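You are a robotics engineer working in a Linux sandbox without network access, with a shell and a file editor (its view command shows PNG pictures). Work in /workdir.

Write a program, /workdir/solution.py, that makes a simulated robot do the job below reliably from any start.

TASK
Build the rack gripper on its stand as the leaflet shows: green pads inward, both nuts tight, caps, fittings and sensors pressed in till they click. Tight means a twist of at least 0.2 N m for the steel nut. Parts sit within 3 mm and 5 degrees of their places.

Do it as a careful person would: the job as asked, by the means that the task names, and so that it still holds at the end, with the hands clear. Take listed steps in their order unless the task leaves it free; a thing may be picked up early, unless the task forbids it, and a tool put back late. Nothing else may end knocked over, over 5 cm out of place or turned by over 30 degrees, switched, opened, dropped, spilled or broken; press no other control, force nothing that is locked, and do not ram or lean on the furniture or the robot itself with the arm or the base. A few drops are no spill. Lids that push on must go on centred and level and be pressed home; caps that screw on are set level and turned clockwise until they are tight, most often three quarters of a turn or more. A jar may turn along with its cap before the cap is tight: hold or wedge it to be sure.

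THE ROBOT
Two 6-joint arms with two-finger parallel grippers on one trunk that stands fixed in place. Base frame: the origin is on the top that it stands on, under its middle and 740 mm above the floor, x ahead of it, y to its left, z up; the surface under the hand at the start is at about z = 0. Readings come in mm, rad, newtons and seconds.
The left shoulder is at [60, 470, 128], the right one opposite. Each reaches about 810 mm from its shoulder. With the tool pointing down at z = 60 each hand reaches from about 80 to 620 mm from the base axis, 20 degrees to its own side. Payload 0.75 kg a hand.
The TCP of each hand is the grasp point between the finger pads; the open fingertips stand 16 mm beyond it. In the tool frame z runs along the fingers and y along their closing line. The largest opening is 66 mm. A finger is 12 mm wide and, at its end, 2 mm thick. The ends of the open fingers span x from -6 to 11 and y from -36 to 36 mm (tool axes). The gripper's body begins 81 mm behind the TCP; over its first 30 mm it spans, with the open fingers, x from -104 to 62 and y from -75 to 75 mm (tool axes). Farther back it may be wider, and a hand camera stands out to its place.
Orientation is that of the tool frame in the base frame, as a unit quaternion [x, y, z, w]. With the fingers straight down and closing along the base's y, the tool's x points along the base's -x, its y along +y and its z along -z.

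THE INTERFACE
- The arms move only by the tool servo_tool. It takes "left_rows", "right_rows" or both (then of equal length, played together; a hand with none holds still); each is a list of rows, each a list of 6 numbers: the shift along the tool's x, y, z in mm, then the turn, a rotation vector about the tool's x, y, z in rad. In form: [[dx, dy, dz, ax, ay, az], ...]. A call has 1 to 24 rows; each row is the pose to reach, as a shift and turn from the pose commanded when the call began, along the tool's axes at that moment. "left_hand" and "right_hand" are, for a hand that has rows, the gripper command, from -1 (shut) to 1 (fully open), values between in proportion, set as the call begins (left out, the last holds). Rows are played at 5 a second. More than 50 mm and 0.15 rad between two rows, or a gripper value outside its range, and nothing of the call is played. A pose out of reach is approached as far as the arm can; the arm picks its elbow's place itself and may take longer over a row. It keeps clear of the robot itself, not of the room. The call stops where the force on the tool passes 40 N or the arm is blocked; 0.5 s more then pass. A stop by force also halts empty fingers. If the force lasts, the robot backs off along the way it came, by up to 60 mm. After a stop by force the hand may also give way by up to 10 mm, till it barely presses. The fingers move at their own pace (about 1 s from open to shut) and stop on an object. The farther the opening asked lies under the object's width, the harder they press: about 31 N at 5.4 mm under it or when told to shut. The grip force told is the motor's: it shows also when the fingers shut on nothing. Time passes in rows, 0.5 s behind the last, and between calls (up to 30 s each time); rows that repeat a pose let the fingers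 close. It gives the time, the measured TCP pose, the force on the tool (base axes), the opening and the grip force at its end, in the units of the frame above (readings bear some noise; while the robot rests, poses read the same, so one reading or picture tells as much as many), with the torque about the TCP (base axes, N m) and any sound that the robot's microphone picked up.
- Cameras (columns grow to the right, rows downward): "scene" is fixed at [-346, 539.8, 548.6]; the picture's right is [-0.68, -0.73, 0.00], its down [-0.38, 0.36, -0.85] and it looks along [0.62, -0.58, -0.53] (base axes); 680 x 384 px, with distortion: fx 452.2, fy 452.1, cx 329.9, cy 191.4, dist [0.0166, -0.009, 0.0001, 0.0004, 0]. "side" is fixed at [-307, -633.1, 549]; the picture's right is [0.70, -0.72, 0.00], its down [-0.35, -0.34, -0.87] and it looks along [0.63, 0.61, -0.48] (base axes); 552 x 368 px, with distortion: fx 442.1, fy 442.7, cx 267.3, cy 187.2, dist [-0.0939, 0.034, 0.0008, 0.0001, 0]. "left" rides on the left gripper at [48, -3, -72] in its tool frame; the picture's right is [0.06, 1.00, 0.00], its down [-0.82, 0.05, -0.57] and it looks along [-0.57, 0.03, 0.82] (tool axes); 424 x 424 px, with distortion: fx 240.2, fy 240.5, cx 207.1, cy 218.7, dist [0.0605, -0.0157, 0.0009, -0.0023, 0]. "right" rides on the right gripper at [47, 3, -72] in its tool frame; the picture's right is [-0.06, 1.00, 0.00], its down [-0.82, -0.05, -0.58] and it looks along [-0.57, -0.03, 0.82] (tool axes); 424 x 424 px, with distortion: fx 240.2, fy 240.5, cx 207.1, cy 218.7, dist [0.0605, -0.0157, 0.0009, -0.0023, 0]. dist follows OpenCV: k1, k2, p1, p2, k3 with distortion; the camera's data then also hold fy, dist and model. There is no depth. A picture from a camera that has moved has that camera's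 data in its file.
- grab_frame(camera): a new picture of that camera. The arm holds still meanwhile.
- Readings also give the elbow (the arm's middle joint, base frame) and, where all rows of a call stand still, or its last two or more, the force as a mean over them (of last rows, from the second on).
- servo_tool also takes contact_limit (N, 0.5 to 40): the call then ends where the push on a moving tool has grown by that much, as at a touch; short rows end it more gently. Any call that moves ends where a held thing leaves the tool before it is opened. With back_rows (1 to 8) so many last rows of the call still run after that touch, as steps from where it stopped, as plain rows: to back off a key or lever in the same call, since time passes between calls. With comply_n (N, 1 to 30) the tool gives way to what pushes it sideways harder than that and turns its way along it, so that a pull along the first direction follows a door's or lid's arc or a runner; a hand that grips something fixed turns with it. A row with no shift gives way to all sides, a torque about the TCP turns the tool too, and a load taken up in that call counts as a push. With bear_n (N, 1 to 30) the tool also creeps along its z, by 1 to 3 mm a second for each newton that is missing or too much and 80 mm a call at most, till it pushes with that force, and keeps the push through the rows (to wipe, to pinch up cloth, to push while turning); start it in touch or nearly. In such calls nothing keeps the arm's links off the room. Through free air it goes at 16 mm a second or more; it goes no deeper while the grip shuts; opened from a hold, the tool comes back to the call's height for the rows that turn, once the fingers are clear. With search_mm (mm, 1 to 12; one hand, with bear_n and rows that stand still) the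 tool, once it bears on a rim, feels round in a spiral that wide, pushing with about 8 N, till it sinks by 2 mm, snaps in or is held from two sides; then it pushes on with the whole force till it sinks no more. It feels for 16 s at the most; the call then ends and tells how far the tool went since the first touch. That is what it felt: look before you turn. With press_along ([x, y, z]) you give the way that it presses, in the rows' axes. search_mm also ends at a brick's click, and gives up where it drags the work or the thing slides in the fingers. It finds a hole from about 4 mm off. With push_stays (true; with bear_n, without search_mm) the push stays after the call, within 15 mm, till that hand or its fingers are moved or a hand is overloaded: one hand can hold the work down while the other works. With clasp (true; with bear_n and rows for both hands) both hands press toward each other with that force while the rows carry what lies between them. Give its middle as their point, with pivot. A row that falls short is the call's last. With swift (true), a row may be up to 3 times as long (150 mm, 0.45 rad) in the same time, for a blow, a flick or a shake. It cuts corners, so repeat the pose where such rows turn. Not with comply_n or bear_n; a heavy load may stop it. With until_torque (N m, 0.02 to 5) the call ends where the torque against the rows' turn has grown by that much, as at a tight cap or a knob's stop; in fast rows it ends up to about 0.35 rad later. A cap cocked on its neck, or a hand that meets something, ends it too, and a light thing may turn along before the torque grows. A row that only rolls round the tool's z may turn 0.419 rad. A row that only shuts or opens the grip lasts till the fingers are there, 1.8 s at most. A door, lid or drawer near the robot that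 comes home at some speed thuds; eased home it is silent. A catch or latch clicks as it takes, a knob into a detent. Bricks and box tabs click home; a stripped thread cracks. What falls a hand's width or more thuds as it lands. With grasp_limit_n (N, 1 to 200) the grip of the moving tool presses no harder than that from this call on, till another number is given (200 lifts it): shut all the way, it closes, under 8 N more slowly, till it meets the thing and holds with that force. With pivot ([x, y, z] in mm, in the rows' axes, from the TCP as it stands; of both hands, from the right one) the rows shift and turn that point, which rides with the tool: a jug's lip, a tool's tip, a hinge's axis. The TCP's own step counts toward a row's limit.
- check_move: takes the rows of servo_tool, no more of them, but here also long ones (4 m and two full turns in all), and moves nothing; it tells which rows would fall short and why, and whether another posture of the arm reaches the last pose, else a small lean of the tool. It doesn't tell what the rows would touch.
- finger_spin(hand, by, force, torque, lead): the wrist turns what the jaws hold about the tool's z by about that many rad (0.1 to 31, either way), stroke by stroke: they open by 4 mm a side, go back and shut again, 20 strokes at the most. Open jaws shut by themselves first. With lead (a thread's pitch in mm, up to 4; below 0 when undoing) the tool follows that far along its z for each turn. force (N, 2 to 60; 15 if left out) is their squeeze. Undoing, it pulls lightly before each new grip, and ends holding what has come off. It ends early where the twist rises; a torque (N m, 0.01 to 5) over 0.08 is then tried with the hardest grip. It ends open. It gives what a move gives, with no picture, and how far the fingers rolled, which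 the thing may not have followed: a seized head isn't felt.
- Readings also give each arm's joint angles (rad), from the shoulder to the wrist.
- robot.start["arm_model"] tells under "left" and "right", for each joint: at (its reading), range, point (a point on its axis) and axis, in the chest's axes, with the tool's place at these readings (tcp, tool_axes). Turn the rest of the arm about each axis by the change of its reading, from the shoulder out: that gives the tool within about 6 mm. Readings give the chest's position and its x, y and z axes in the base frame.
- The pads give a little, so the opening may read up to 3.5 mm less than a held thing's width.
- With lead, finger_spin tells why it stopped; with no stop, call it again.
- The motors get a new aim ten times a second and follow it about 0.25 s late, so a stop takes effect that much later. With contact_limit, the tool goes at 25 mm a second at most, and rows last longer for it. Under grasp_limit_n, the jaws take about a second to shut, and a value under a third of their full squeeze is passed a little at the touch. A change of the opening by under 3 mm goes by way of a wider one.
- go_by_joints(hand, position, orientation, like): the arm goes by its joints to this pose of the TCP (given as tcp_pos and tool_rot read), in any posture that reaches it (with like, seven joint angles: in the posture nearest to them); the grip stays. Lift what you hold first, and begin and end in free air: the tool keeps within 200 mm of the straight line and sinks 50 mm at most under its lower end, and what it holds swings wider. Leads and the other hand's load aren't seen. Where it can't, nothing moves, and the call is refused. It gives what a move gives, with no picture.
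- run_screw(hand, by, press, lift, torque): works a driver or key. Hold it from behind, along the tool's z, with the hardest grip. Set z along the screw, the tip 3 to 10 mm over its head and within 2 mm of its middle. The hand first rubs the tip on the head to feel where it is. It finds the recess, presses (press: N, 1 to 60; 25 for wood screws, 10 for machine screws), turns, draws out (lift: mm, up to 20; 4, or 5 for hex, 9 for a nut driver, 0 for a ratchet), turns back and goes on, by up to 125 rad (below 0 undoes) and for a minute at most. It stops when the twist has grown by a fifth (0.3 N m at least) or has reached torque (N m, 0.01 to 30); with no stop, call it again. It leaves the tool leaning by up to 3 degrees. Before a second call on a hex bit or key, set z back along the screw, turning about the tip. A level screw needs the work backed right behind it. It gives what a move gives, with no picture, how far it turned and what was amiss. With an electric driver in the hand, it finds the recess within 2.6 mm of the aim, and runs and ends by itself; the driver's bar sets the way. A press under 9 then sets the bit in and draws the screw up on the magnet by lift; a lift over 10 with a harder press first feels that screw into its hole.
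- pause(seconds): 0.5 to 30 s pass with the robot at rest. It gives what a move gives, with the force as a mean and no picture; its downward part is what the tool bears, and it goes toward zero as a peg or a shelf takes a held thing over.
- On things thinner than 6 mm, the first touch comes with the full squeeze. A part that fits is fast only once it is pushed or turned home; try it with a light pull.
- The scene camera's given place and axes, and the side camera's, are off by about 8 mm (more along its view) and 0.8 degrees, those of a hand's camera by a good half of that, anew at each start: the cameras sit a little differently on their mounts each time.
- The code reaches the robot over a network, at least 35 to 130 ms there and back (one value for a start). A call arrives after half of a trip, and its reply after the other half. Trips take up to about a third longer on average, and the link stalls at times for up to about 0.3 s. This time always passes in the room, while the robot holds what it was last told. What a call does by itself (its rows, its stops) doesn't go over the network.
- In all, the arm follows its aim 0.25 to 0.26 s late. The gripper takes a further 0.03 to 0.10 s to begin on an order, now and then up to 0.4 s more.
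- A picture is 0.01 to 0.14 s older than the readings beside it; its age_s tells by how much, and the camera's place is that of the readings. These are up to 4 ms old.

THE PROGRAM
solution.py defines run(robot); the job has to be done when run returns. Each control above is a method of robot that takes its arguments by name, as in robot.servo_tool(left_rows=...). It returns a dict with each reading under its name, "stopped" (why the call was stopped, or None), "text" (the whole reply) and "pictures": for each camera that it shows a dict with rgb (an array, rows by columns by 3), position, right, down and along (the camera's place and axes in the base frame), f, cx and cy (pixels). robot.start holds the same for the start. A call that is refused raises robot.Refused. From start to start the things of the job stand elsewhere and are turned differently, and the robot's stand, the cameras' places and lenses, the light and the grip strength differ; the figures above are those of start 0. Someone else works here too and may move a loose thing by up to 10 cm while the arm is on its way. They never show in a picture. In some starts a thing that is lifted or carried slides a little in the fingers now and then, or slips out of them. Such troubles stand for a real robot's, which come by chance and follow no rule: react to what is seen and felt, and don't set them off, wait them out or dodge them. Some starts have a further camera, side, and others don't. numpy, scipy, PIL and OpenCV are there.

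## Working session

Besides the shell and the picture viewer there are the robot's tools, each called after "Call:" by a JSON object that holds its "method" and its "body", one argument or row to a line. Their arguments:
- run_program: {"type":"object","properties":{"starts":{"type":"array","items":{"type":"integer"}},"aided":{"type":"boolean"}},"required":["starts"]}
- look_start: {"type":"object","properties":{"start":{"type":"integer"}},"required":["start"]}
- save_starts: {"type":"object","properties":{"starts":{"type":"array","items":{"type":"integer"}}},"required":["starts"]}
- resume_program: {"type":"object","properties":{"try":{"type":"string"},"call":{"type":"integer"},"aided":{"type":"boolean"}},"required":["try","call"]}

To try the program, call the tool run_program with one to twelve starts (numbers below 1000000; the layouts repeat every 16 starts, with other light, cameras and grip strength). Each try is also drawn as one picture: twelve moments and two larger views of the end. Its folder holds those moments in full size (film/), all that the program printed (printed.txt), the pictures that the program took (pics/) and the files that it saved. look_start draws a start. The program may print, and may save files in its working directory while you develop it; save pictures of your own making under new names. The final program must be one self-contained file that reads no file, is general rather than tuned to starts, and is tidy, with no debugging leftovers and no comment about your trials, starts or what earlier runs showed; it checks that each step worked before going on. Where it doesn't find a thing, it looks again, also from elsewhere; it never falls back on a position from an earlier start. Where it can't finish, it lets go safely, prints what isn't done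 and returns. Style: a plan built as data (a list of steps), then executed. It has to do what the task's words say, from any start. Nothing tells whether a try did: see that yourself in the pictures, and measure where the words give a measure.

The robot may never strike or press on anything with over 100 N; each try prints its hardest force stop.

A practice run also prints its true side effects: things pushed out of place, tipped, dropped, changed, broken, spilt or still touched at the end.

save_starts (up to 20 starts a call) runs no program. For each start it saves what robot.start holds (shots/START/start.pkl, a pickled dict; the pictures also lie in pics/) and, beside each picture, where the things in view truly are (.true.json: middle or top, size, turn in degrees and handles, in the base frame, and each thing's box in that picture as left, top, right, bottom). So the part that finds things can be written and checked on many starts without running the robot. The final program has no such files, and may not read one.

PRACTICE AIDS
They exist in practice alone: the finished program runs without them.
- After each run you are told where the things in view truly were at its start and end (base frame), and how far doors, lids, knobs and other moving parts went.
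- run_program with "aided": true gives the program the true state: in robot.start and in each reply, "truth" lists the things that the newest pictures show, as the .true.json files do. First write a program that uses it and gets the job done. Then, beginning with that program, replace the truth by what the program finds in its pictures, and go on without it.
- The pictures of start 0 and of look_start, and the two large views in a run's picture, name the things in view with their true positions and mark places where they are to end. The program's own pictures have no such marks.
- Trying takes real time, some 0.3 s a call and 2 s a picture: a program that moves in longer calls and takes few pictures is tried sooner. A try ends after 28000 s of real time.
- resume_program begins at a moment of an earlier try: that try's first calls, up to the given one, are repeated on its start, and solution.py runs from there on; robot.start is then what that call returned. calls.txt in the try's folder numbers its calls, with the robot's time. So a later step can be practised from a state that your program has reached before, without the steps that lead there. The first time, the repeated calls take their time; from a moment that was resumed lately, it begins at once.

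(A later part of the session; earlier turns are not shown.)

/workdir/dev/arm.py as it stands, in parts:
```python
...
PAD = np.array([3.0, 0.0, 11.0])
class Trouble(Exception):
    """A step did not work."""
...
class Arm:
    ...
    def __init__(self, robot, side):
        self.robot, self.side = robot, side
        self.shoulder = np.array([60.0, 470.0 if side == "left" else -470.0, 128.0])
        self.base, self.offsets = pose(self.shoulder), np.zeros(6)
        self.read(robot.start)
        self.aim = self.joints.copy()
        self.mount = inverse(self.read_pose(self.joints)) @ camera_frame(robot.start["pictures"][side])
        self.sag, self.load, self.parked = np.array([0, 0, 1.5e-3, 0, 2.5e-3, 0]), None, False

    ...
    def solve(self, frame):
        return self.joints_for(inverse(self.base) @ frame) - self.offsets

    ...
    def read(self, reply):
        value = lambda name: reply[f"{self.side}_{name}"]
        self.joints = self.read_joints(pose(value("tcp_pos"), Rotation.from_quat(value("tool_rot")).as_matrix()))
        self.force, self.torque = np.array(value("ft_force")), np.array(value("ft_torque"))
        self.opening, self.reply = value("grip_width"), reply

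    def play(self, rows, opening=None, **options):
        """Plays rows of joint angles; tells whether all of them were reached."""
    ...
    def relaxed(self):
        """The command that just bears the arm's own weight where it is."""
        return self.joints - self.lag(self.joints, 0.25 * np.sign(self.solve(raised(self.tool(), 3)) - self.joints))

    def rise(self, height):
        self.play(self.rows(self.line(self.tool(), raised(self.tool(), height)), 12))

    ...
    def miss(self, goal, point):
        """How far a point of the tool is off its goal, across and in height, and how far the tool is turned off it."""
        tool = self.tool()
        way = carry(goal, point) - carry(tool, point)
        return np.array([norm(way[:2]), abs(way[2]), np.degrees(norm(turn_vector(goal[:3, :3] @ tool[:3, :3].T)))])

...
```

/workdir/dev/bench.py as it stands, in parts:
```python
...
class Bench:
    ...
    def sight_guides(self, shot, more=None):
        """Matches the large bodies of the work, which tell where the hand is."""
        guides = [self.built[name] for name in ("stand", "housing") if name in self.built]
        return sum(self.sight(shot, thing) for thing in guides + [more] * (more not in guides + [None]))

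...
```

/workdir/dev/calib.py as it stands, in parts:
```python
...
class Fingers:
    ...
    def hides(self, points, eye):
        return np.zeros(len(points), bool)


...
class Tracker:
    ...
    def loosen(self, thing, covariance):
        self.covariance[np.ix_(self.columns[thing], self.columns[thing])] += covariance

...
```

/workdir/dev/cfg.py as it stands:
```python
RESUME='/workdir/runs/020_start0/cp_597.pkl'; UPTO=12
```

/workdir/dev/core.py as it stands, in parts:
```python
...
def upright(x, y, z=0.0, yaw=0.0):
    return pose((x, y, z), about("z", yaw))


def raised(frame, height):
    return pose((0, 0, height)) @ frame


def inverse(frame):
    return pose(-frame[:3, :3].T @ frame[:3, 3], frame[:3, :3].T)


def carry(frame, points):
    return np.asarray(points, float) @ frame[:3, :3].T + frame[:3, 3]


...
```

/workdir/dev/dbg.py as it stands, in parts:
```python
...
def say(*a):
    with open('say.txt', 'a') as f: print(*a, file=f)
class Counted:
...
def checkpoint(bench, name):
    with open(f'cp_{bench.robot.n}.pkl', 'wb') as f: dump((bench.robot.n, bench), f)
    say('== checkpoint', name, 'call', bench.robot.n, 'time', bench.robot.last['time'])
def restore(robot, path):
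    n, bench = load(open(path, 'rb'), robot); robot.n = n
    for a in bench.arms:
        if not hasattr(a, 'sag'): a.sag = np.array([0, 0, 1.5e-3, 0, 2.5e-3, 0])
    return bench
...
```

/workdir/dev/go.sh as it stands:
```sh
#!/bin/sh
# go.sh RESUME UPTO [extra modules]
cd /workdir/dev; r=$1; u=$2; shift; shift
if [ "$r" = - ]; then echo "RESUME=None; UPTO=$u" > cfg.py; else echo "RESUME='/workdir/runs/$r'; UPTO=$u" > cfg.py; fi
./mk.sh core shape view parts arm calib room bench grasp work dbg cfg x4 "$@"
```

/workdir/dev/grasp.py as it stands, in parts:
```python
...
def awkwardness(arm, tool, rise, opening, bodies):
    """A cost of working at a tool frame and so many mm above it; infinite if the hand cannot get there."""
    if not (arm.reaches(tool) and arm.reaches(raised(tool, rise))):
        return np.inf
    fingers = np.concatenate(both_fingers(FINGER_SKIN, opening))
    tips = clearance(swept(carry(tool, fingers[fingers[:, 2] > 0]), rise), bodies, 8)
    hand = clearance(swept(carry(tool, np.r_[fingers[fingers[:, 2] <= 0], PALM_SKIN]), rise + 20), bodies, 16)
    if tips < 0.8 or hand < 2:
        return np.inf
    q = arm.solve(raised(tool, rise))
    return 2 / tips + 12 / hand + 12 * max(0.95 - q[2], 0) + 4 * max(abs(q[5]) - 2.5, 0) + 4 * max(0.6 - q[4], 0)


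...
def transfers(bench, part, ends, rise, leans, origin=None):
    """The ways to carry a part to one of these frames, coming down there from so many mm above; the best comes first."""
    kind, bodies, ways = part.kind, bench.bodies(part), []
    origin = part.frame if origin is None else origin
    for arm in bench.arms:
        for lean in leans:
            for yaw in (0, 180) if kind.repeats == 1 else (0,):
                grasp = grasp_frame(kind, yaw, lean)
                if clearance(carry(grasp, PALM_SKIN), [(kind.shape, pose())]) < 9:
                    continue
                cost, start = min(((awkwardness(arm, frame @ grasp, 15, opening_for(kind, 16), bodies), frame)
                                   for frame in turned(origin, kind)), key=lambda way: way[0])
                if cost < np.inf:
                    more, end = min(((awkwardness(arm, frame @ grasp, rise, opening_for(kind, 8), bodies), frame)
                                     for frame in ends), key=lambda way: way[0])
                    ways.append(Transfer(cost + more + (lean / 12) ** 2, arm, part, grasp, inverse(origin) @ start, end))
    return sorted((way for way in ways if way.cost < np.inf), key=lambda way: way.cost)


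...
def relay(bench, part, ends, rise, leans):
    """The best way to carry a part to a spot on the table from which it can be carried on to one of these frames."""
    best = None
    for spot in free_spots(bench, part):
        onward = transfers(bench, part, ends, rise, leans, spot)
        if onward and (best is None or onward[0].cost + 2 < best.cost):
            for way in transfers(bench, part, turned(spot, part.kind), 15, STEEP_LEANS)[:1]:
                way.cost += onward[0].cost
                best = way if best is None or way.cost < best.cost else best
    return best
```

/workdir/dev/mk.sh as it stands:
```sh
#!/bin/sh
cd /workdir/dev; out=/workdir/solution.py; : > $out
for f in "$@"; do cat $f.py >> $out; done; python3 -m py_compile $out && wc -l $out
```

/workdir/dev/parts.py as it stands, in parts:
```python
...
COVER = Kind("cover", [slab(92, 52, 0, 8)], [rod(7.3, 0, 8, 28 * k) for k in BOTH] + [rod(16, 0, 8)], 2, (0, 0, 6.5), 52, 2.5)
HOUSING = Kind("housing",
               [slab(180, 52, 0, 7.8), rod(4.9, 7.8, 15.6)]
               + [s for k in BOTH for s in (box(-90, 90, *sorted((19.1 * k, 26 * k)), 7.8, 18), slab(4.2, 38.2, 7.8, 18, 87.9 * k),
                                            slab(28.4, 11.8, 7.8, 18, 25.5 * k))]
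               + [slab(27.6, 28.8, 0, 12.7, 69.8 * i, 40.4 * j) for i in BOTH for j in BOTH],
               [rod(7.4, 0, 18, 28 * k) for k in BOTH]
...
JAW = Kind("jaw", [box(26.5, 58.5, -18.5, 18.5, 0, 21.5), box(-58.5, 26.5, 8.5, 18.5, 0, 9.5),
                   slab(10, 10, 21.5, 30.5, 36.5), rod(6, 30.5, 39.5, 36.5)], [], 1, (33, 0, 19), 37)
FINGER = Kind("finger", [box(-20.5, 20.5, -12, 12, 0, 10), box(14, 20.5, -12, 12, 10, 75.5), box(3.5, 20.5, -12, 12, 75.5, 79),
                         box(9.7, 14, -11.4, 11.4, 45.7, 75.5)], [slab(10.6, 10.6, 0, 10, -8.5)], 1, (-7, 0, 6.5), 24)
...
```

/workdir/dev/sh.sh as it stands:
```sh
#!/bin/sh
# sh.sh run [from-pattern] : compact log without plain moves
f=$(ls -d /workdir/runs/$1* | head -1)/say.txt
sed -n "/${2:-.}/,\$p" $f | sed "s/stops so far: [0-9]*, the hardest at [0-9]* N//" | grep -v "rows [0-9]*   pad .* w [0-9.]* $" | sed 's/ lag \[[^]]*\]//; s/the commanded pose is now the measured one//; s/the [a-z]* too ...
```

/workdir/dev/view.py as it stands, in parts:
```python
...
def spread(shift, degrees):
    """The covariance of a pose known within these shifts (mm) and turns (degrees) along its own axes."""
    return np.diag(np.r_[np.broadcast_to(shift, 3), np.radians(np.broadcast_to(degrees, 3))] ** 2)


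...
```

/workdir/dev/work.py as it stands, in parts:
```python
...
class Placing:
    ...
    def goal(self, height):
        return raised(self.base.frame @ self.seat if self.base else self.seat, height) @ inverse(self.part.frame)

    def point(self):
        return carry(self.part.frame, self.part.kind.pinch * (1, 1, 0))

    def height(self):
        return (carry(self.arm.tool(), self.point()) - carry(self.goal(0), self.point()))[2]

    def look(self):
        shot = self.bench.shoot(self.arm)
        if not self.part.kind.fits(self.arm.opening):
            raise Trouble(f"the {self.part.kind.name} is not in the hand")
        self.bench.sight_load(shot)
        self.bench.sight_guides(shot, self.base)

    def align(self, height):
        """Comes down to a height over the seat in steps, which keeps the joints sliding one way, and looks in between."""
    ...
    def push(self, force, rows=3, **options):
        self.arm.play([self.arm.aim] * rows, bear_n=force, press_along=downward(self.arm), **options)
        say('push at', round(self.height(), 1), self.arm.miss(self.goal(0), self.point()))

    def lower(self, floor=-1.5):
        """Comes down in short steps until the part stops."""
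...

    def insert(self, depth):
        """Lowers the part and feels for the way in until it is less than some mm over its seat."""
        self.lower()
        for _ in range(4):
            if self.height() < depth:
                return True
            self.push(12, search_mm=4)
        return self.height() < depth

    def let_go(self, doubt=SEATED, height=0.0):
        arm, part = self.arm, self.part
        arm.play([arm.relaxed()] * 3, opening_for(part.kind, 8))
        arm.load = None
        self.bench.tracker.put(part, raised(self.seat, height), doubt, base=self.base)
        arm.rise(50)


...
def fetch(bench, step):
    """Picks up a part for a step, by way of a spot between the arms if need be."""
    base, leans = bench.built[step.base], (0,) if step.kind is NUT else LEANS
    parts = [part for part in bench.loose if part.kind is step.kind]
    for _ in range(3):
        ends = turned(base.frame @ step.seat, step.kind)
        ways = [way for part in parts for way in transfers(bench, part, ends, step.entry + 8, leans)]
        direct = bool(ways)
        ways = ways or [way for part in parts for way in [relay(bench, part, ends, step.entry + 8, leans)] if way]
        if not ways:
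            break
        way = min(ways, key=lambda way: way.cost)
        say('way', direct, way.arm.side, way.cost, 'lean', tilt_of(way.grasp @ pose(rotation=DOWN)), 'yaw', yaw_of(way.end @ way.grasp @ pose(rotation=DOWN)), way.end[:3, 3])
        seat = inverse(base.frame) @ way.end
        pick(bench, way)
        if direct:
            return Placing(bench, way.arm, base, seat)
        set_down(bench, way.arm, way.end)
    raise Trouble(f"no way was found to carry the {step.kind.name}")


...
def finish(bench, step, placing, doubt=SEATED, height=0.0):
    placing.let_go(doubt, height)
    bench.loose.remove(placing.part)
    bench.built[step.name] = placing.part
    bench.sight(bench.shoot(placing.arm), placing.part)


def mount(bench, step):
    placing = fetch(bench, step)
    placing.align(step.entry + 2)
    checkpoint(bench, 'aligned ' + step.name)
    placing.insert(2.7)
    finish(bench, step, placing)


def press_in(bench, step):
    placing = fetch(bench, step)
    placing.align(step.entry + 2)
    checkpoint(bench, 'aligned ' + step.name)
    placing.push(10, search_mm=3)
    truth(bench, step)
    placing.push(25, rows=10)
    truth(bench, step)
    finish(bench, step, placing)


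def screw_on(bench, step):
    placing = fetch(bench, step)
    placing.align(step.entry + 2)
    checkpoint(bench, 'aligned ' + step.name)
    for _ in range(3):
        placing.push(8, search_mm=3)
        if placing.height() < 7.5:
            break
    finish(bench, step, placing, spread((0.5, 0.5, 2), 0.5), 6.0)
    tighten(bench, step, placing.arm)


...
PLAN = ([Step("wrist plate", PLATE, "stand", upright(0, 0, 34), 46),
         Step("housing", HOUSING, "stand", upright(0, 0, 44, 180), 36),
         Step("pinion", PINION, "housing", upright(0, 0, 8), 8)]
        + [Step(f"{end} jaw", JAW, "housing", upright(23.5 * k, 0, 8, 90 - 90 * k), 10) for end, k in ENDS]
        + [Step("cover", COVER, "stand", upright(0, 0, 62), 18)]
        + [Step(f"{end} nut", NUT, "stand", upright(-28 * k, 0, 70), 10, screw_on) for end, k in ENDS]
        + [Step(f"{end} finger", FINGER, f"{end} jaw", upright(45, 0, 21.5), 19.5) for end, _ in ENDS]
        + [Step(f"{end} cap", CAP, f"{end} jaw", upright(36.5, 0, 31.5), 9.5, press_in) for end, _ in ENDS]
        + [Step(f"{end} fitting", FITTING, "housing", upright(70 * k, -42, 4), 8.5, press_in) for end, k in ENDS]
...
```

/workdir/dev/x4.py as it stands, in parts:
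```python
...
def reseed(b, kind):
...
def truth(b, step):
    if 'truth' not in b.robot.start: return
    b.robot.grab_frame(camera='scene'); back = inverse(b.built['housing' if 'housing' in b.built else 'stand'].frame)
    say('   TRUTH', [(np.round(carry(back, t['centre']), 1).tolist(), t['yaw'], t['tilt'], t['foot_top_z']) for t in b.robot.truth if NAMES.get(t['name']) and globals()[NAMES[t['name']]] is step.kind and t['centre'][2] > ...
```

Call:
{"method": "resume_program", "body": {
  "try": "020_start0",
  "call": 597,
  "aided": true
}}

```text
start 0: the program ran to its end; ended at 1030 s after 108 calls; force stops 0; side effects: none; picture: runs/021_start0/film.png
truly, at the start (base frame, mm): wrist plate middle [326.0, 291.0, 5.0], turned 90.0 degrees; gripper housing middle [148.0, 258.0, 9.0], turned -8.0 degrees; brass pinion middle [415.0, 123.0, 11.0], turned 45.0 degrees; gripper cover middle [449.0, 315.0, 4.0], turned -9.0 degrees; toothed jaw middle [52.0, -212.0, 21.0], turned -155.0 degrees; gripper finger middle [413.0, -223.0, 40.0], turned 84.0 degrees; toothed jaw middle [527.0, -286.0, 21.0], turned 154.0 degrees; gripper finger middle [286.0, -163.0, 40.0], turned 125.0 degrees; steel nut middle [263.0, -384.0, 8.0], turned -147.0 degrees; finger cap middle [443.0, 17.0, 8.0], turned -137.0 degrees; air fitting middle [118.0, 107.0, 14.0], turned 63.0 degrees; jaw sensor middle [136.0, -38.0, 20.0], turned 119.0 degrees; steel nut middle [182.0, -135.0, 8.0], turned -54.0 degrees; finger cap middle [127.0, -114.0, 8.0], turned -100.0 degrees; air fitting middle [310.0, -267.0, 14.0], turned -112.0 degrees; jaw sensor middle [398.0, -329.0, 20.0], turned -81.0 degrees
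truly, at the end (base frame, mm): wrist plate middle [315.0, 41.0, 39.0], turned -90.0 degrees; gripper housing middle [315.0, 41.0, 53.0], turned -90.0 degrees; brass pinion middle [315.0, 41.0, 62.0], turned 134.0 degrees; gripper cover middle [315.0, 41.0, 66.0], turned -90.0 degrees; toothed jaw middle [314.0, 65.0, 72.0], turned 90.0 degrees; gripper finger middle [413.0, -223.0, 40.0], turned 84.0 degrees; toothed jaw middle [315.0, 16.0, 72.0], turned -90.0 degrees; gripper finger middle [286.0, -163.0, 40.0], turned 125.0 degrees; steel nut middle [314.0, 69.0, 78.0], turned 17.0 degrees; finger cap middle [443.0, 17.0, 8.0], turned -137.0 degrees; air fitting middle [118.0, 107.0, 14.0], turned 63.0 degrees; jaw sensor middle [136.0, -38.0, 20.0], turned 119.0 degrees; steel nut middle [314.0, 13.0, 78.0], turned 81.0 degrees; finger cap middle [127.0, -114.0, 8.0], turned -100.0 degrees; air fitting middle [310.0, -267.0, 14.0], turned -112.0 degrees; jaw sensor middle [398.0, -329.0, 20.0], turned -81.0 degrees
```

```bash
cd /workdir/dev; sed -i 's/grep -v "rows/sed "s\/stops so far: [0-9]*, the hardest at [0-9]* N\/\/" | grep -v "rows/' sh.sh; sh sh.sh 021 . 200 | grep -v "see stand\|open 38\|wide\|see nut\|open 34\|open 0 "
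```

```text
TQ 0.0 lag -5 Mz -0.03 w 26.0 pad [313.8   12.98  79.87] [17.0, 65.0] -90.0
TQ 0.04 lag 15 Mz 0.21 w 26.0 pad [313.86  13.06  79.89] [17.0, 65.0] -90.0
TQ 0.08 lag 15 Mz 0.2 w 25.8 pad [313.91  13.14  79.97] [17.0, 65.0] -90.0
TQ 0.12 lag 11 Mz 0.1 w 25.8 pad [314.05  13.27  79.97] [17.0, 65.0] -90.0
TQ 0.16 lag 7 Mz 0.08 w 25.5 pad [314.09  13.34  79.95] [17.0, 65.0] -90.0
TQ 0.2 lag 10 Mz 0.09 w 25.3 pad [314.33  13.37  79.87] [17.0, 65.0] -90.0
TQ 0.24 lag 19 Mz 0.17 w 25.3 pad [314.29  13.47  79.89] [17.0, 65.0] -90.0
TQ 0.28 lag 21 Mz 0.24 w 25.3 pad [314.49  13.42  79.83] [17.0, 65.0] -90.0
TQ 0.32 lag 25 Mz 0.37 w 25.3 pad [314.44  13.54  79.84] [17.0, 64.0] -90.0
TQ 0.36 lag 26 Mz 0.43 w 25.3 pad [314.63  13.66  79.83] [17.0, 64.0] -90.0
TQ 0.4 lag 30 Mz 0.35 w 25.5 pad [314.7   13.62  79.56] [17.0, 64.0] -90.0
TQ 0.44 lag 28 Mz 0.31 w 25.5 pad [314.66  13.63  79.57] [17.0, 63.0] -90.0
TQ 0.4 lag -14 Mz -0.08 w 25.5 pad [314.66  13.73  79.57] [17.0, 63.0] -90.0
TQ 0.35 lag -6 Mz -0.02 w 25.3 pad [314.26  13.6   79.62] [17.0, 63.0] -90.0
TQ 0.3 lag -14 Mz -0.12 w 25.3 pad [313.99  13.67  79.33] [17.0, 63.0] -90.0
TQ 0.25 lag -20 Mz -0.2 w 25.3 pad [313.61  13.53  79.44] [17.0, 63.0] -90.0
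TQ 0.2 lag -19 Mz -0.28 w 25.3 pad [313.52  13.12  79.68] [17.0, 64.0] -90.0
TQ 0.15 lag -25 Mz -0.34 w 25.3 pad [313.59  13.05  79.65] [17.0, 66.0] -90.0
TQ 0.1 lag -21 Mz -0.25 w 25.3 pad [313.57  13.02  79.64] [17.0, 69.0] -90.0
TQ 0 lag -17 Mz -0.17 w 25.3 pad [313.63  12.95  79.74] [17.0, 75.0] -90.0
TQ -0.1 lag -16 Mz -0.16 w 25.3 pad [313.81  12.77  79.72] [17.0, 81.0] -90.0
 653 r rows 2 open 36  pad [313.9  13.1  79.5] F [-4.4 -7.9 -2.2] w 36.3 
 656 l rows 13 open 53  pad [316.6  98.4 134.1] F [ 1.9 -4.4  5.9] w 52.7 
   658 see housing 0.74 n652 [0.2 0.1 0.2] [ 0.1 -0.  -0.1]
   658 see jaw 0.52 n149 [-4.1 -0.5 -0.3] [0.  0.1 0. ]
jaw off [-3.56 -0.6  -1.23] left 3.2576805717244177
   TRUTH [([-19.9, 0.1, 26.7], 91.0, 0, [52.0, 93.0]), ([26.1, 0.3, 26.7], -90.0, 0, [52.0, 93.0])]
   663 see jaw 0.52 n150 [ 0.6  0.4 -0.7] [-0.  -0.2 -0.2]
pick miss [0.45 0.29 0.17]
   669 see jaw 0.46 n160 [-0.6  0.2 -0.2] [-0.   0.  -0.3]
  off -3.38557885909497
  off -2.708245077363962
  off 1.2202214148791626
  off 1.1769899088998557
  off 0.9437560757146173
 676 l rows 3 open 47  pad [313.7  99.6  69.6] F [-1.6  1.8 -3. ] w 47.1 
 678 l rows 3 open 53  pad [314.9  99.6 142.2] F [  8.6 -12.3   2.3] w 53.1 
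   680 see housing 0.76 n640 [0.1 0.1 0.3] [ 0.1 -0.1 -0.1]
   680 see jaw 0.53 n167 [ 0.2  0.4 -0.2] [0.1 0.1 0. ]
jaw off [ 1.18  0.34 -0.13] left 2.7050847582495527
   TRUTH [([-23.9, -0.9, 26.7], 90.0, 0, [52.0, 93.0]), ([26.1, 0.4, 26.7], -90.0, 0, [52.0, 93.0])]
 683 r rows 13 open 53  pad [311.8 -15.4 134. ] F [2.4 5.5 4.8] w 53.4 
   685 see housing 0.70 n637 [ 0.5  0.2 -0.1] [-0.1 -0.  -0. ]
   685 see jaw 0.53 n126 [ 1.4  0.6 -0.1] [-0.2  0.1 -0.3]
jaw off [ 1.76  0.63 -1.01] right 3.1392609524987116
   TRUTH [([-23.9, -0.9, 26.7], 90.0, 0, [52.0, 93.0]), ([26.1, 0.3, 26.7], -90.0, 0, [52.0, 93.0])]
   690 see jaw 0.58 n148 [-0.3  0.1 -0.7] [-0.   0.1  0.3]
pick miss [0.74 0.61 0.36]
   697 see jaw 0.49 n147 [-0.3 -0.   0.4] [0.2 0.1 0.1]
  off 0.8489189878299896
  off 0.3532662408134932
 700 r rows 3 open 47  pad [315.  -15.7  71.9] F [-3.5 -5.9 -4. ] w 47.1 
 702 r rows 3 open 53  pad [314.4 -17.1 138.3] F [ 8.8 17.   2.2] w 53.1 
   704 see housing 0.69 n638 [ 0.4  0.2 -0. ] [-0.1  0.  -0. ]
   704 see jaw 0.54 n146 [ 0.9  0.5 -0.1] [-0.3 -0.1 -0.1]
jaw off [ 1.21  0.41 -0.06] right 2.698229966023086
   TRUTH [([-23.9, -0.9, 26.8], 90.0, 0, [52.0, 93.0]), ([25.1, 0.3, 26.7], -90.0, 0, [52.0, 93.0])]
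== checkpoint centred call 705 time 1029.2
```

```bash
cd /workdir/dev; python3 - <<'E'
s=open('work.py').read()
a=s.index('    def insert('); b=s.index('    def let_go(')
s=s[:a]+'''    def astray(self):
        across, _, turned_off = self.arm.miss(self.goal(0), self.point())
        return across > 4.5 or turned_off > 4.5

    def insert(self, entry, depth, floor=-1.5, force=12):
        """Lowers the part and feels for the way in until it is less than some mm over its seat."""
        for _ in range(4):
            self.align(entry + 2)
            checkpoint(self.bench, 'aligned')
            self.lower(floor)
            for _ in range(3):
                if self.height() < depth or self.astray():
                    break
                self.push(force, search_mm=3)
            if self.height() < depth and not self.astray():
                return
            self.arm.rise(entry + 15 - self.height())
        raise Trouble(f"the {self.part.kind.name} did not go in")

'''+s[b:]
s=s.replace('''    placing.align(step.entry + 2)
    checkpoint(bench, 'aligned ' + step.name)
    placing.insert(2.7)
''','''    placing.insert(step.entry, 2.7, force=8 if step.kind is FINGER else 12)
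''')
s=s.replace('''    placing.align(step.entry + 2)
    checkpoint(bench, 'aligned ' + step.name)
    placing.push(10, search_mm=3)
''','''    placing.insert(step.entry, step.entry - 3, step.entry - 5, 8)
''')
s=s.replace('''    placing.align(step.entry + 2)
    checkpoint(bench, 'aligned ' + step.name)
    for _ in range(3):
        placing.push(8, search_mm=3)
        if placing.height() < 7.5:
            break
''','''    placing.insert(step.entry, 7.7, 6.0, 6)
''')
open('work.py','w').write(s)
E
cat > x5.py <<'E'
def run(robot):
    robot = Counted(robot); b = restore(robot, RESUME)
    for step in PLAN[:UPTO]:
        if step.name in b.built: continue
        say('#####', step.name)
        try: step.action(b, step)
        except Lost: reseed(b, step.kind); step.action(b, step)
        truth(b, step); checkpoint(b, step.name)
E
sh go.sh 021_start0/cp_705.pkl 12 x5
```

```text
1365 /workdir/solution.py
```

Call:
{"method": "resume_program", "body": {
  "try": "021_start0",
  "call": 705,
  "aided": true
}}

```text
start 0: the program ran to its end; ended at 1284 s after 196 calls; force stops 0; side effects: none; picture: runs/022_start0/film.png
truly, at the start (base frame, mm): wrist plate middle [326.0, 291.0, 5.0], turned 90.0 degrees; gripper housing middle [148.0, 258.0, 9.0], turned -8.0 degrees; brass pinion middle [415.0, 123.0, 11.0], turned 45.0 degrees; gripper cover middle [449.0, 315.0, 4.0], turned -9.0 degrees; toothed jaw middle [52.0, -212.0, 21.0], turned -155.0 degrees; gripper finger middle [413.0, -223.0, 40.0], turned 84.0 degrees; toothed jaw middle [527.0, -286.0, 21.0], turned 154.0 degrees; gripper finger middle [286.0, -163.0, 40.0], turned 125.0 degrees; steel nut middle [263.0, -384.0, 8.0], turned -147.0 degrees; finger cap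 middle [443.0, 17.0, 8.0], turned -137.0 degrees; air fitting middle [118.0, 107.0, 14.0], turned 63.0 degrees; jaw sensor middle [136.0, -38.0, 20.0], turned 119.0 degrees; steel nut middle [182.0, -135.0, 8.0], turned -54.0 degrees; finger cap middle [127.0, -114.0, 8.0], turned -100.0 degrees; air fitting middle [310.0, -267.0, 14.0], turned -112.0 degrees; jaw sensor middle [398.0, -329.0, 20.0], turned -81.0 degrees
truly, at the end (base frame, mm): wrist plate middle [315.0, 41.0, 39.0], turned -90.0 degrees; gripper housing middle [315.0, 41.0, 53.0], turned -90.0 degrees; brass pinion middle [314.0, 41.0, 62.0], turned 133.0 degrees; gripper cover middle [315.0, 41.0, 66.0], turned -90.0 degrees; toothed jaw middle [314.0, 65.0, 72.0], turned 90.0 degrees; gripper finger middle [315.0, -32.0, 113.0], turned -89.0 degrees; toothed jaw middle [315.0, 14.0, 72.0], turned -90.0 degrees; gripper finger middle [314.0, 109.0, 113.0], turned 89.0 degrees; steel nut middle [314.0, 69.0, 78.0], turned 17.0 degrees; finger cap middle [319.0, -23.0, 97.0], turned -156.0 degrees; air fitting middle [118.0, 107.0, 14.0], turned 63.0 degrees; jaw sensor middle [136.0, -38.0, 20.0], turned 119.0 degrees; steel nut middle [314.0, 13.0, 78.0], turned 81.0 degrees; finger cap middle [315.0, 101.0, 92.0], turned 106.0 degrees; air fitting middle [310.0, -267.0, 14.0], turned -112.0 degrees; jaw sensor middle [398.0, -329.0, 20.0], turned -81.0 degrees
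```

```bash
cd /workdir/dev; sh sh.sh 022 . 250 | grep -v "see stand\|see housing\|wide\|rows [0-9]* open"
```

```text
##### left finger
way True right 10.184990693935047 lean 19.999999999999993 yaw -90.22818413484882 [314.77 110.82  74.53]
   708 see finger 0.86 n108 [ 0.8  0.4 -0.1] [ 0.2  0.1 -0.1]
   712 see finger 0.79 n113 [-0.2  0.  -0.9] [-0.1  0.2  0.1]
pick miss [0.41 0.47 0.3 ]
   718 see finger 0.88 n59 [ 0.3 -0.1  1.9] [-0.1 -0.1  0.1]
   722 see finger held 0.70 n39 [ 0.3 -0.1  0.2] [-0.  -0.1 -0.2]
   725 see finger held 0.66 n35 [-0.1  0.  -0.1] [ 0.  -0.2 -0. ]
   729 see finger held 0.46 n37 [-0.1  0.   0. ] [ 0.   0.1 -0.1]
align miss [0.29 0.95 0.22]
== checkpoint aligned call 733 time 1065.1
lowered to 19.9 [ 0.89 19.88  0.33]
 739 r rows 3  {'bear_n': 8, 'search_mm': 3} pad [315.9 103.2  83.5] F [4.3 9.5 0.6] w 23.2 went: [-0.9, -3.4, -10.0] | : it sank and bears again, or is held from two sides; 
      stop was at [315.9 102.3  81.9] F [-2.0, -4.5, 0.2] M [0.17, -0.03, -0.01] 
push at 2.8 [1.17 2.8  2.76]
 741 r rows 3  {'bear_n': 8, 'search_mm': 3} pad [314.3 101.1  85.4] F [ -6.4 -11.   -4.5] w 23.2 went: [-2.4, -5.6, -0.3]
      stop was at [314.2 100.6  82.2] F [10.2, 20.4, 14.0] M [-0.13, 0.41, 0.13] 
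push at 4.8 [1.84 4.75 6.72]
   745 see finger held 0.49 n37 [-0.2  0.   0.3] [ 0.   0.2 -0. ]
   749 see finger held 0.61 n37 [-0.2 -0.1 -0. ] [ 0.   0.1 -0. ]
align miss [1.52 0.83 0.61]
   756 see finger held 0.58 n39 [-0.1  0.   0. ] [ 0.   0.2 -0. ]
   760 see finger held 0.66 n39 [0.  0.1 0.3] [-0.  0.  0.]
align miss [0.81 1.47 0.59]
== checkpoint aligned call 764 time 1116.6
lowered to 15.1 [ 1.27 15.07  0.59]
 770 r rows 3  {'bear_n': 8, 'search_mm': 3} pad [315.6 103.2  81.9] F [-2.7 -4.9 -4.9] w 23.2 went: [-0.5, -3.7, -9.8] | : it sank and bears again, or is held from two sides; 
      stop was at [315.6 103.1  81.7] F [-1.1, -3.2, -0.1] M [0.21, -0.04, 0.0] 
push at 1.7 [0.93 1.66 2.56]
   774 see finger 0.76 n108 [-1.3 -0.9 -1.6] [-0.1  0.6 -0.2]
   TRUTH [([-68.0, -0.1, 67.7], 90.0, 0, [74.0, 153.0])]
== checkpoint left finger call 775 time 1130.2
##### right finger
way True right 4.3592028592660945 lean 0.0 yaw -90.39518221823938 [314.96 -28.66  74.76]
   779 see finger 0.72 n220 [-0.8 -0.8  1.1] [-0.1  0.2 -0.4]
   783 see finger 0.63 n232 [-0.2 -0.   0.5] [-0.1  0.2 -0.2]
pick miss [1.03 1.12 0.63]
   789 see finger 0.57 n183 [ 0.1 -0.1 -0. ] [-0.1 -0.   0.2]
   793 see finger held 0.73 n162 [-0.1 -0.3 -0.4] [-0.3  1.3 -1.2]
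   797 see finger held 0.72 n162 [ 0.1  0.  -0. ] [-0. -0. -0.]
   797 see jaw 0.62 n110 [0.1 0.2 0.2] [-0.1  0.2  0.2]
   801 see finger held 0.65 n162 [ 0.1 -0.  -0. ] [-0. -0. -0.]
   801 see jaw 0.54 n71 [ 0.2 -0.1 -0.1] [0.  0.2 0.2]
align miss [0.52 1.12 0.46]
== checkpoint aligned call 805 time 1170.8
lowered to -0.4 [0.2  0.41 0.32]
   820 see finger 0.66 n233 [ 0.3 -1.  -0.1] [ 0.4  0.4 -0.3]
   TRUTH [([71.1, -0.6, 67.8], -90.0, 0, [74.0, 153.0]), ([-67.9, -0.2, 67.7], 89.0, 0, [74.0, 153.0])]
== checkpoint right finger call 821 time 1185.2
##### left cap
way True left 5.649255566277098 lean 10.000000000000012 yaw -90.22850213046219 [314.85 102.36  84.49]
   825 see cap 0.79 n84 [-1.8 -0.3 -2.5] [0.1 0.4 0.1]
   829 see cap 0.81 n84 [-0.1  0.6 -0.2] [ 0.1  0.1 -0. ]
pick miss [0.37 0.89 0.28]
   835 see cap 0.71 n112 [-0.3  0.3 -0.1] [ 0.2  0.2 -0.1]
   839 see cap held 0.87 n42 [-0.   0.1  0.2] [ 0.1 -1.  -0. ]
   843 see cap held 0.53 n28 [ 0.2  0.  -0.2] [ 0.   0.2 -0. ]
   847 see cap held 0.91 n15 [0. 0. 0.] [ 0.  0. -0.]
align miss [0.91 0.14 0.19]
== checkpoint aligned call 851 time 1231.0
lowered to 3.6 [0.72 3.64 0.35]
   TRUTH [([-61.0, -1.2, 52.8], 105.0, 1, [90.0, 106.0])]
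 856 l rows 10  {'bear_n': 25} pad [315.5 100.8  90.5] F [ 3.1 -4.8 -1.7] w 14.5 heard: snap
      stop was at [315.5 100.9  90.2] F [2.5, -6.1, 30.0] M [0.48, 0.44, -0.01] 
push at -2.5 [1.85 2.5  1.85]
   TRUTH [([-60.0, -0.2, 46.8], 106.0, 0, [84.0, 100.0])]
   861 see cap 0.59 n24 [ 0.2  0.1 -0. ] [ 0. -0. -0.]
   TRUTH [([-60.0, -0.2, 46.8], 106.0, 0, [84.0, 100.0])]
== checkpoint left cap call 862 time 1240.2
##### right cap
way True left 6.055476866237132 lean 19.999999999999993 yaw -90.02442101335593 [315.4  -20.41  84.53]
   865 see cap 0.69 n120 [-0.6  0.4 -0.9] [ 0.  -0.1  0. ]
   869 see cap 0.61 n120 [ 1.1  1.7 -1.9] [ 0.2 -0.3  0.1]
pick miss [0.69 0.39 0.38]
   875 see cap 0.48 n120 [-0.  -0.4  1.3] [ 0.1 -0.1  0.1]
   879 see cap held 0.67 n48 [ 2.7  0.3 -0.9] [ 0.  -2.2  0. ]
   882 see cap held 0.57 n48 [ 0.3  0.1 -0.1] [ 0.  -0.4  0. ]
   882 see jaw 0.28 n100 [ 0.1 -0.3  0.2] [ 0.1  0.  -0. ]
   886 see cap held 0.61 n47 [0.1 0.1 0. ] [ 0.1 -0.3  0. ]
   886 see jaw 0.33 n98 [ 0.1 -0.3  0. ] [0.2 0.  0.1]
align miss [0.74 1.14 0.15]
== checkpoint aligned call 890 time 1274.6
lowered to 5.4 [0.92 5.37 0.41]
   TRUTH [([59.9, 0.4, 55.7], -151.0, 3, [92.0, 109.0]), ([-60.1, -0.1, 46.7], 106.0, 0, [84.0, 100.0])]
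 895 l rows 10  {'bear_n': 25} pad [318.5 -24.8  95.6] F [ 3.7 -7.8  0.8] w 14.0 
      stop was at [318.6 -24.8  95.2] F [2.4, -6.2, 24.0] M [0.33, 0.21, -0.06] 
push at 0.8 [8.22 0.83 3.94]
   TRUTH [([63.9, 3.4, 55.7], -157.0, 1, [93.0, 109.0]), ([-60.1, -0.1, 46.7], 106.0, 0, [84.0, 100.0])]
   900 see cap 0.23 n90 [-1.7  2.  -0.5] [ 0.5 -0.1  0.1]
   TRUTH [([63.9, 4.4, 51.7], -156.0, 34, [84.0, 109.0]), ([-60.1, -0.1, 46.7], 106.0, 0, [84.0, 100.0])]
== checkpoint right cap call 901 time 1283.7
```

```bash
cd /workdir/dev; python3 - <<'E'
s=open('arm.py').read()
s=s.replace("0.25 * np.sign(self.solve","0.1 * np.sign(self.solve")
s=s.replace('''        self.opening, self.reply = value("grip_width"), reply
''','''        self.opening, self.reply = value("grip_width"), reply
        self.clicked |= "snap" in reply["text"] or "click" in reply["text"]
''').replace("        self.read(robot.start)\n","        self.clicked = False\n        self.read(robot.start)\n")
open('arm.py','w').write(s)
s=open('grasp.py').read()
s=s.replace("(0, 180) if kind.repeats == 1 else (0,)","(0, 180) if kind in (HOUSING, JAW) else (0,)")
s=s.replace('''    q = arm.solve(raised(tool, rise))
    return 2 / tips''','''    q, eye, pad = arm.solve(raised(tool, rise)), carry(raised(tool, 10), arm.mount[:3, 3]), carry(tool, [PAD, PAD / 3])
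    hidden = any(shape.hides(carry(inverse(frame), pad), carry(inverse(frame), eye), 4).any()
                 for shape, frame in bodies if shape is FINGER.shape)
    return 4 * hidden + 2 / tips''')
open('grasp.py','w').write(s)
s=open('work.py').read()
s=s.replace('''        direct = bool(ways)
        ways = ways or [way for part in parts for way in [relay(bench, part, ends, step.entry + 8, leans)] if way]
        if not ways:
            break
        way = min(ways, key=lambda way: way.cost)
''','''        relays = [] if any(way.cost < 7 for way in ways) else [relay(bench, part, ends, step.entry + 8, leans) for part in parts]
        way = min(ways + [way for way in relays if way], key=lambda way: way.cost, default=None)
        if way is None:
            break
        direct = way in ways
''')
a=s.index('def press_in('); b=s.index('def screw_on(')
s=s[:a]+'''def press_in(bench, step):
    placing = fetch(bench, step)
    arm = placing.arm
    arm.clicked = False
    for _ in range(3):
        placing.align(step.entry + 2)
        checkpoint(bench, 'aligned')
        placing.push(22, search_mm=3)
        truth(bench, step)
        if not arm.clicked and placing.height() < step.entry - 2 and not placing.astray():
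            placing.push(28, rows=10)
            truth(bench, step)
        if arm.clicked:
            return finish(bench, step, placing)
        arm.rise(step.entry + 15 - placing.height())
    raise Trouble(f"the {step.kind.name} did not click")


'''+s[b:]
s=s.replace("placing.insert(step.entry, 2.7,","placing.insert(step.entry, 3.2 if step.kind is COVER else 4.5,")
s=s.replace('f"{end} jaw", upright(36.5, 0, 31.5), 9.5','f"{end} finger", upright(-8.5, 0, 10), 9.5')
s=s.replace("        self.bench.sight_guides(shot, self.base)","        if self.base and self.base.kind in (JAW, FINGER):\n            self.bench.tracker.loosen(self.base, spread((1, 0.3, 0.1), (0.1, 0.3, 0.3)))\n        self.bench.sight_guides(shot, self.base)")
open('work.py','w').write(s)
s=open('grasp.py').read()
s=s.replace("way.cost += onward[0].cost\n","way.cost += onward[0].cost + 2\n").replace("onward[0].cost + 2 < best.cost","onward[0].cost + 4.5 < best.cost")
open('grasp.py','w').write(s)
s=open('dbg.py').read()
s=s.replace("        if not hasattr(a, 'sag'): a.sag = np.array([0, 0, 1.5e-3, 0, 2.5e-3, 0])","        a.clicked = False")
open('dbg.py','w').write(s)
E
sh go.sh 022_start0/cp_862.pkl 16 x5
```

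```text
1380 /workdir/solution.py
```

Call:
{"method": "resume_program", "body": {
  "try": "022_start0",
  "call": 862,
  "aided": true
}}

```text
start 0: the program ran to its end; ended at 1514 s after 214 calls; force stops 0; side effects: none; picture: runs/023_start0/film.png
truly, at the start (base frame, mm): wrist plate middle [326.0, 291.0, 5.0], turned 90.0 degrees; gripper housing middle [148.0, 258.0, 9.0], turned -8.0 degrees; brass pinion middle [415.0, 123.0, 11.0], turned 45.0 degrees; gripper cover middle [449.0, 315.0, 4.0], turned -9.0 degrees; toothed jaw middle [52.0, -212.0, 21.0], turned -155.0 degrees; gripper finger middle [413.0, -223.0, 40.0], turned 84.0 degrees; toothed jaw middle [527.0, -286.0, 21.0], turned 154.0 degrees; gripper finger middle [286.0, -163.0, 40.0], turned 125.0 degrees; steel nut middle [263.0, -384.0, 8.0], turned -147.0 degrees; finger cap middle [443.0, 17.0, 8.0], turned -137.0 degrees; air fitting middle [118.0, 107.0, 14.0], turned 63.0 degrees; jaw sensor middle [136.0, -38.0, 20.0], turned 119.0 degrees; steel nut middle [182.0, -135.0, 8.0], turned -54.0 degrees; finger cap middle [127.0, -114.0, 8.0], turned -100.0 degrees; air fitting middle [310.0, -267.0, 14.0], turned -112.0 degrees; jaw sensor middle [398.0, -329.0, 20.0], turned -81.0 degrees
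truly, at the end (base frame, mm): wrist plate middle [315.0, 41.0, 39.0], turned -90.0 degrees; gripper housing middle [315.0, 41.0, 53.0], turned -90.0 degrees; brass pinion middle [314.0, 41.0, 62.0], turned 133.0 degrees; gripper cover middle [315.0, 41.0, 66.0], turned -90.0 degrees; toothed jaw middle [314.0, 65.0, 72.0], turned 90.0 degrees; gripper finger middle [314.0, -30.0, 113.0], turned -89.0 degrees; toothed jaw middle [314.0, 15.0, 72.0], turned -90.0 degrees; gripper finger middle [314.0, 109.0, 113.0], turned 89.0 degrees; steel nut middle [314.0, 69.0, 78.0], turned 17.0 degrees; finger cap middle [314.0, -22.0, 92.0], turned -151.0 degrees; air fitting middle [273.0, 111.0, 63.0], turned -107.0 degrees; jaw sensor middle [357.0, 111.0, 66.0], turned 150.0 degrees; steel nut middle [314.0, 13.0, 78.0], turned 81.0 degrees; finger cap middle [315.0, 101.0, 92.0], turned 106.0 degrees; air fitting middle [272.0, -30.0, 62.0], turned -76.0 degrees; jaw sensor middle [356.0, -29.0, 66.0], turned 164.0 degrees
```

```bash
cd /workdir/dev; sh sh.sh 023 . 220 | grep -v "see stand\|see housing\|wide\|rows [0-9]* open"
```

```text
##### right cap
way True left 6.101381379491656 lean 19.999999999999993 yaw -90.38553636217786 [315.03 -20.67  84.55]
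   865 see cap 0.69 n120 [-0.7  0.4 -0.9] [ 0.  -0.1  0. ]
   869 see cap 0.61 n120 [ 0.7  1.1 -1.2] [ 0.1 -0.2  0.1]
pick miss [0.03 1.2  0.31]
   877 see cap 0.50 n120 [ 0.  -0.4  1. ] [ 0.1 -0.  -0. ]
   881 see cap held 0.71 n51 [ 1.7  0.2 -1.3] [ 0.1 -2.5 -0. ]
   884 see cap held 0.67 n51 [ 0.3  0.  -0.2] [-0.  -0.4 -0. ]
   884 see finger 0.80 n135 [ 0.5 -0.9  0.1] [-0.  -0.4  0.8]
   888 see cap held 0.69 n50 [ 0.1  0.1 -0. ] [ 0.  -0.2 -0. ]
   888 see finger 0.79 n132 [0.1 0.  0.1] [ 0.  -0.2  0.4]
align miss [1.23 0.86 0.48]
   895 see cap held 0.68 n50 [-0.2 -0.   0.2] [ 0.  -0.1  0. ]
   895 see finger 0.79 n139 [-0.1  0.1 -0.1] [-0.   0.2  0.3]
   899 see cap held 0.66 n50 [ 0.1  0.  -0.1] [ 0.1 -0.   0. ]
   899 see finger 0.76 n142 [0. 0. 0.] [-0.2 -0.   0.1]
align miss [0.29 1.52 0.28]
== checkpoint aligned call 903 time 1287.2
 905 l rows 3  {'bear_n': 22, 'search_mm': 3} pad [314.9 -23.7  91.4] F [ 1.3 -2.8 -2. ] w 14.5 went: [0.8, -2.0, -8.9] | heard: snap | : it sank and bears again, or is held from two sides; 
      stop was at [315.3 -23.5  91.3] F [-0.7, 0.6, 0.8] M [-0.15, -0.08, -0.01] 
push at -3.4 [4.05 3.43 2.63]
   TRUTH [([62.9, 0.3, 46.7], -151.0, 1, [84.0, 101.0]), ([-60.1, -0.1, 46.7], 106.0, 0, [84.0, 100.0])]
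   910 see cap 0.66 n88 [ 0.5 -0.2 -1.4] [-0.2 -0.1 -0. ]
   TRUTH [([62.9, -0.7, 46.7], -151.0, 0, [84.0, 100.0]), ([-60.1, -0.1, 46.7], 106.0, 0, [84.0, 100.0])]
== checkpoint right cap call 911 time 1295.2
##### left fitting
way True left 3.6198823009868915 lean 10.000000000000012 yaw -0.20030598540048944 [273.19 111.08  49.23]
   914 see fitting 0.66 n216 [ 0.5  0.9 -1.8] [ 0.1 -0.3 -0. ]
   918 see fitting 0.70 n214 [ 0.2 -0.1  0.5] [-0.   0.1  0. ]
pick miss [0.71 0.16 0.29]
   924 see fitting 0.70 n219 [ 0.  -0.1  0.2] [0. 0. 0.]
   928 see fitting held 0.71 n104 [0.1 0.1 0.4] [-0.1  0.4 -0. ]
   932 see fitting held 0.67 n102 [-0.1 -0.1  0.1] [ 0.  -0.2  0. ]
   936 see fitting held 0.66 n101 [-0.1 -0.   0.1] [ 0.1 -0.   0. ]
align miss [0.47 0.76 0.27]
== checkpoint aligned call 940 time 1337.7
 942 l rows 3  {'bear_n': 22, 'search_mm': 3} pad [274.7 111.5  62.9] F [-2.2  6.5 -2.5] w 15.4 went: [0.3, 0.4, -0.9] | heard: snap | : it sank and bears again, or is held from two sides; 
      stop was at [274.8 111.1  62.7] F [-1.5, 4.1, -1.4] M [-0.12, -0.11, 0.0] heard: pop
push at -2.3 [1.67 2.35 0.63]
   TRUTH [([-69.8, -43.2, 16.8], -90.0, 0, [48.0, 76.0])]
   947 see fitting 0.63 n181 [ 0.8  0.6 -0.6] [ 0.1 -0.   0. ]
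   TRUTH [([-69.8, -42.2, 17.8], -107.0, 0, [49.0, 77.0])]
== checkpoint left fitting call 948 time 1345.1
##### right fitting
way True right 3.5985078576635856 lean 10.000000000000012 yaw -0.2272466599734504 [272.65 -28.83  49.14]
   952 see fitting 0.72 n215 [-0.3  0.4 -1. ] [-0.1 -0.1  0. ]
   956 see fitting 0.64 n215 [0.  0.3 0.2] [0.1 0.1 0. ]
pick miss [0.63 0.13 0.29]
   962 see fitting 0.63 n214 [ 0.  -0.1  0.4] [0. 0. 0.]
   966 see fitting held 0.65 n99 [-0.2 -0.   0.5] [0.4 0.1 0. ]
   969 see fitting held 0.63 n99 [-0.1  0.1 -0. ] [-0.1 -0.2 -0. ]
   973 see fitting held 0.64 n99 [-0.1  0.   0. ] [-0.1  0.1 -0. ]
align miss [1.43 0.22 0.46]
   980 see fitting held 0.64 n98 [-0.1  0.   0. ] [-0. -0. -0.]
   984 see fitting held 0.64 n99 [-0.1  0.   0. ] [-0.  0. -0.]
align miss [0.26 0.19 0.45]
== checkpoint aligned call 988 time 1395.4
 990 r rows 3  {'bear_n': 22, 'search_mm': 3} pad [274.4 -28.9  62.5] F [ 0.4  1.4 -3.1] w 15.4 went: [0.4, -0.5, -0.8] | heard: snap | : it sank and bears again, or is held from two sides; 
      stop was at [275.  -28.7  62.4] F [0.9, 0.0, 1.5] M [0.02, 0.11, -0.01] heard: pop
push at -2.3 [0.93 2.31 0.79]
   TRUTH [([-70.0, -42.0, 18.0], -107.0, 0, [49.0, 77.0]), ([71.0, -42.6, 17.0], -77.0, 0, [48.0, 76.0])]
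   995 see fitting 0.62 n157 [ 0.5 -0.3 -2.2] [-0.1  0.  -0. ]
   TRUTH [([-70.0, -42.0, 18.0], -107.0, 0, [49.0, 77.0]), ([71.0, -42.6, 17.0], -76.0, 0, [48.0, 76.0])]
== checkpoint right fitting call 996 time 1402.4
##### left sensor
way True left 2.8597534324233225 lean 10.000000000000012 yaw 179.8096572847196 [357.07 110.72  46.71]
   1001 see sensor 0.71 n235 [ 0.6 -0.6 -0.7] [-0.2  0.1 -0. ]
   1005 see sensor 0.68 n242 [-0.6 -0.8  0.2] [0.2 0.1 0. ]
pick miss [0.74 3.76 0.31]
   1014 see sensor 0.67 n247 [-0.1  0.1  0.3] [0.1 0.  0. ]
   1018 see sensor held 0.68 n87 [ 1.4 -0.1 -0.7] [-0.5 -2.8  0. ]
   1021 see sensor held 0.65 n86 [ 0.  -0.  -0.1] [-0.1  0.1  0. ]
   1025 see sensor held 0.62 n86 [ 0. -0. -0.] [-0. -0. -0.]
align miss [0.55 1.58 0.36]
== checkpoint aligned call 1029 time 1451.0
 1031 l rows 3  {'bear_n': 22, 'search_mm': 3} pad [358.4 110.5  67.4] F [-2.8  2.7 -6.2] w 11.5 went: [-0.2, 0.1, -0.9] | heard: snap | : it sank and bears again, or is held from two sides; 
      stop was at [358.5 110.5  67.3] F [-1.8, 2.0, 0.5] M [-0.08, -0.11, 0.03] 
push at -0.2 [0.41 0.19 0.19]
   TRUTH [([-70.3, 42.0, 20.8], 150.0, 0, [46.0, 86.0])]
   1036 see sensor 0.65 n196 [-0.  -0.1 -0.4] [-0.1 -0.3  0. ]
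   TRUTH [([-70.3, 42.0, 20.8], 150.0, 0, [46.0, 86.0])]
== checkpoint left sensor call 1037 time 1457.9
##### right sensor
way True right 4.426793155407219 lean 10.000000000000012 yaw 164.81915153624797 [356.62 -29.34  46.68]
   1042 see sensor 0.64 n227 [0.6 0.  0.2] [ 0.3  0.  -0. ]
   1046 see sensor 0.60 n237 [ 0.3  0.4 -0.3] [-0.1 -0.1  0. ]
pick miss [0.74 0.75 0.15]
   1052 see sensor 0.61 n242 [-0.2  0.5  0.8] [ 0.1 -0.   0. ]
   1056 see sensor held 0.68 n99 [ 0.1 -0.   0.6] [ 0.1 -0.4  0. ]
   1060 see sensor held 0.62 n99 [-0.1 -0.   0.1] [ 0.  -0.1  0. ]
   1064 see sensor held 0.63 n99 [-0.1  0.   0.1] [ 0. -0. -0.]
align miss [0.4  0.3  0.16]
== checkpoint aligned call 1068 time 1506.3
 1070 r rows 3  {'bear_n': 22, 'search_mm': 3} pad [356.1 -29.2  68.3] F [ 4.7  6.6 -0.6] w 11.5 went: [-0.2, -0.4, -1.0] | heard: snap | : it sank and bears again, or is held from two sides; 
      stop was at [356.1 -29.2  68.3] F [-4.1, -6.2, -2.9] M [0.06, -0.23, -0.06] 
push at 0.1 [0.3  0.09 0.75]
   TRUTH [([-70.3, 41.9, 20.9], 150.0, 0, [46.0, 86.0]), ([69.7, 42.4, 20.8], 164.0, 0, [46.0, 86.0])]
   1075 see sensor 0.61 n227 [-0. -0.  0.] [-0.1 -0.2 -0. ]
   TRUTH [([-70.3, 41.9, 20.9], 150.0, 0, [46.0, 86.0]), ([69.7, 41.4, 20.9], 164.0, 0, [46.0, 86.0])]
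== checkpoint right sensor call 1076 time 1513.3
```

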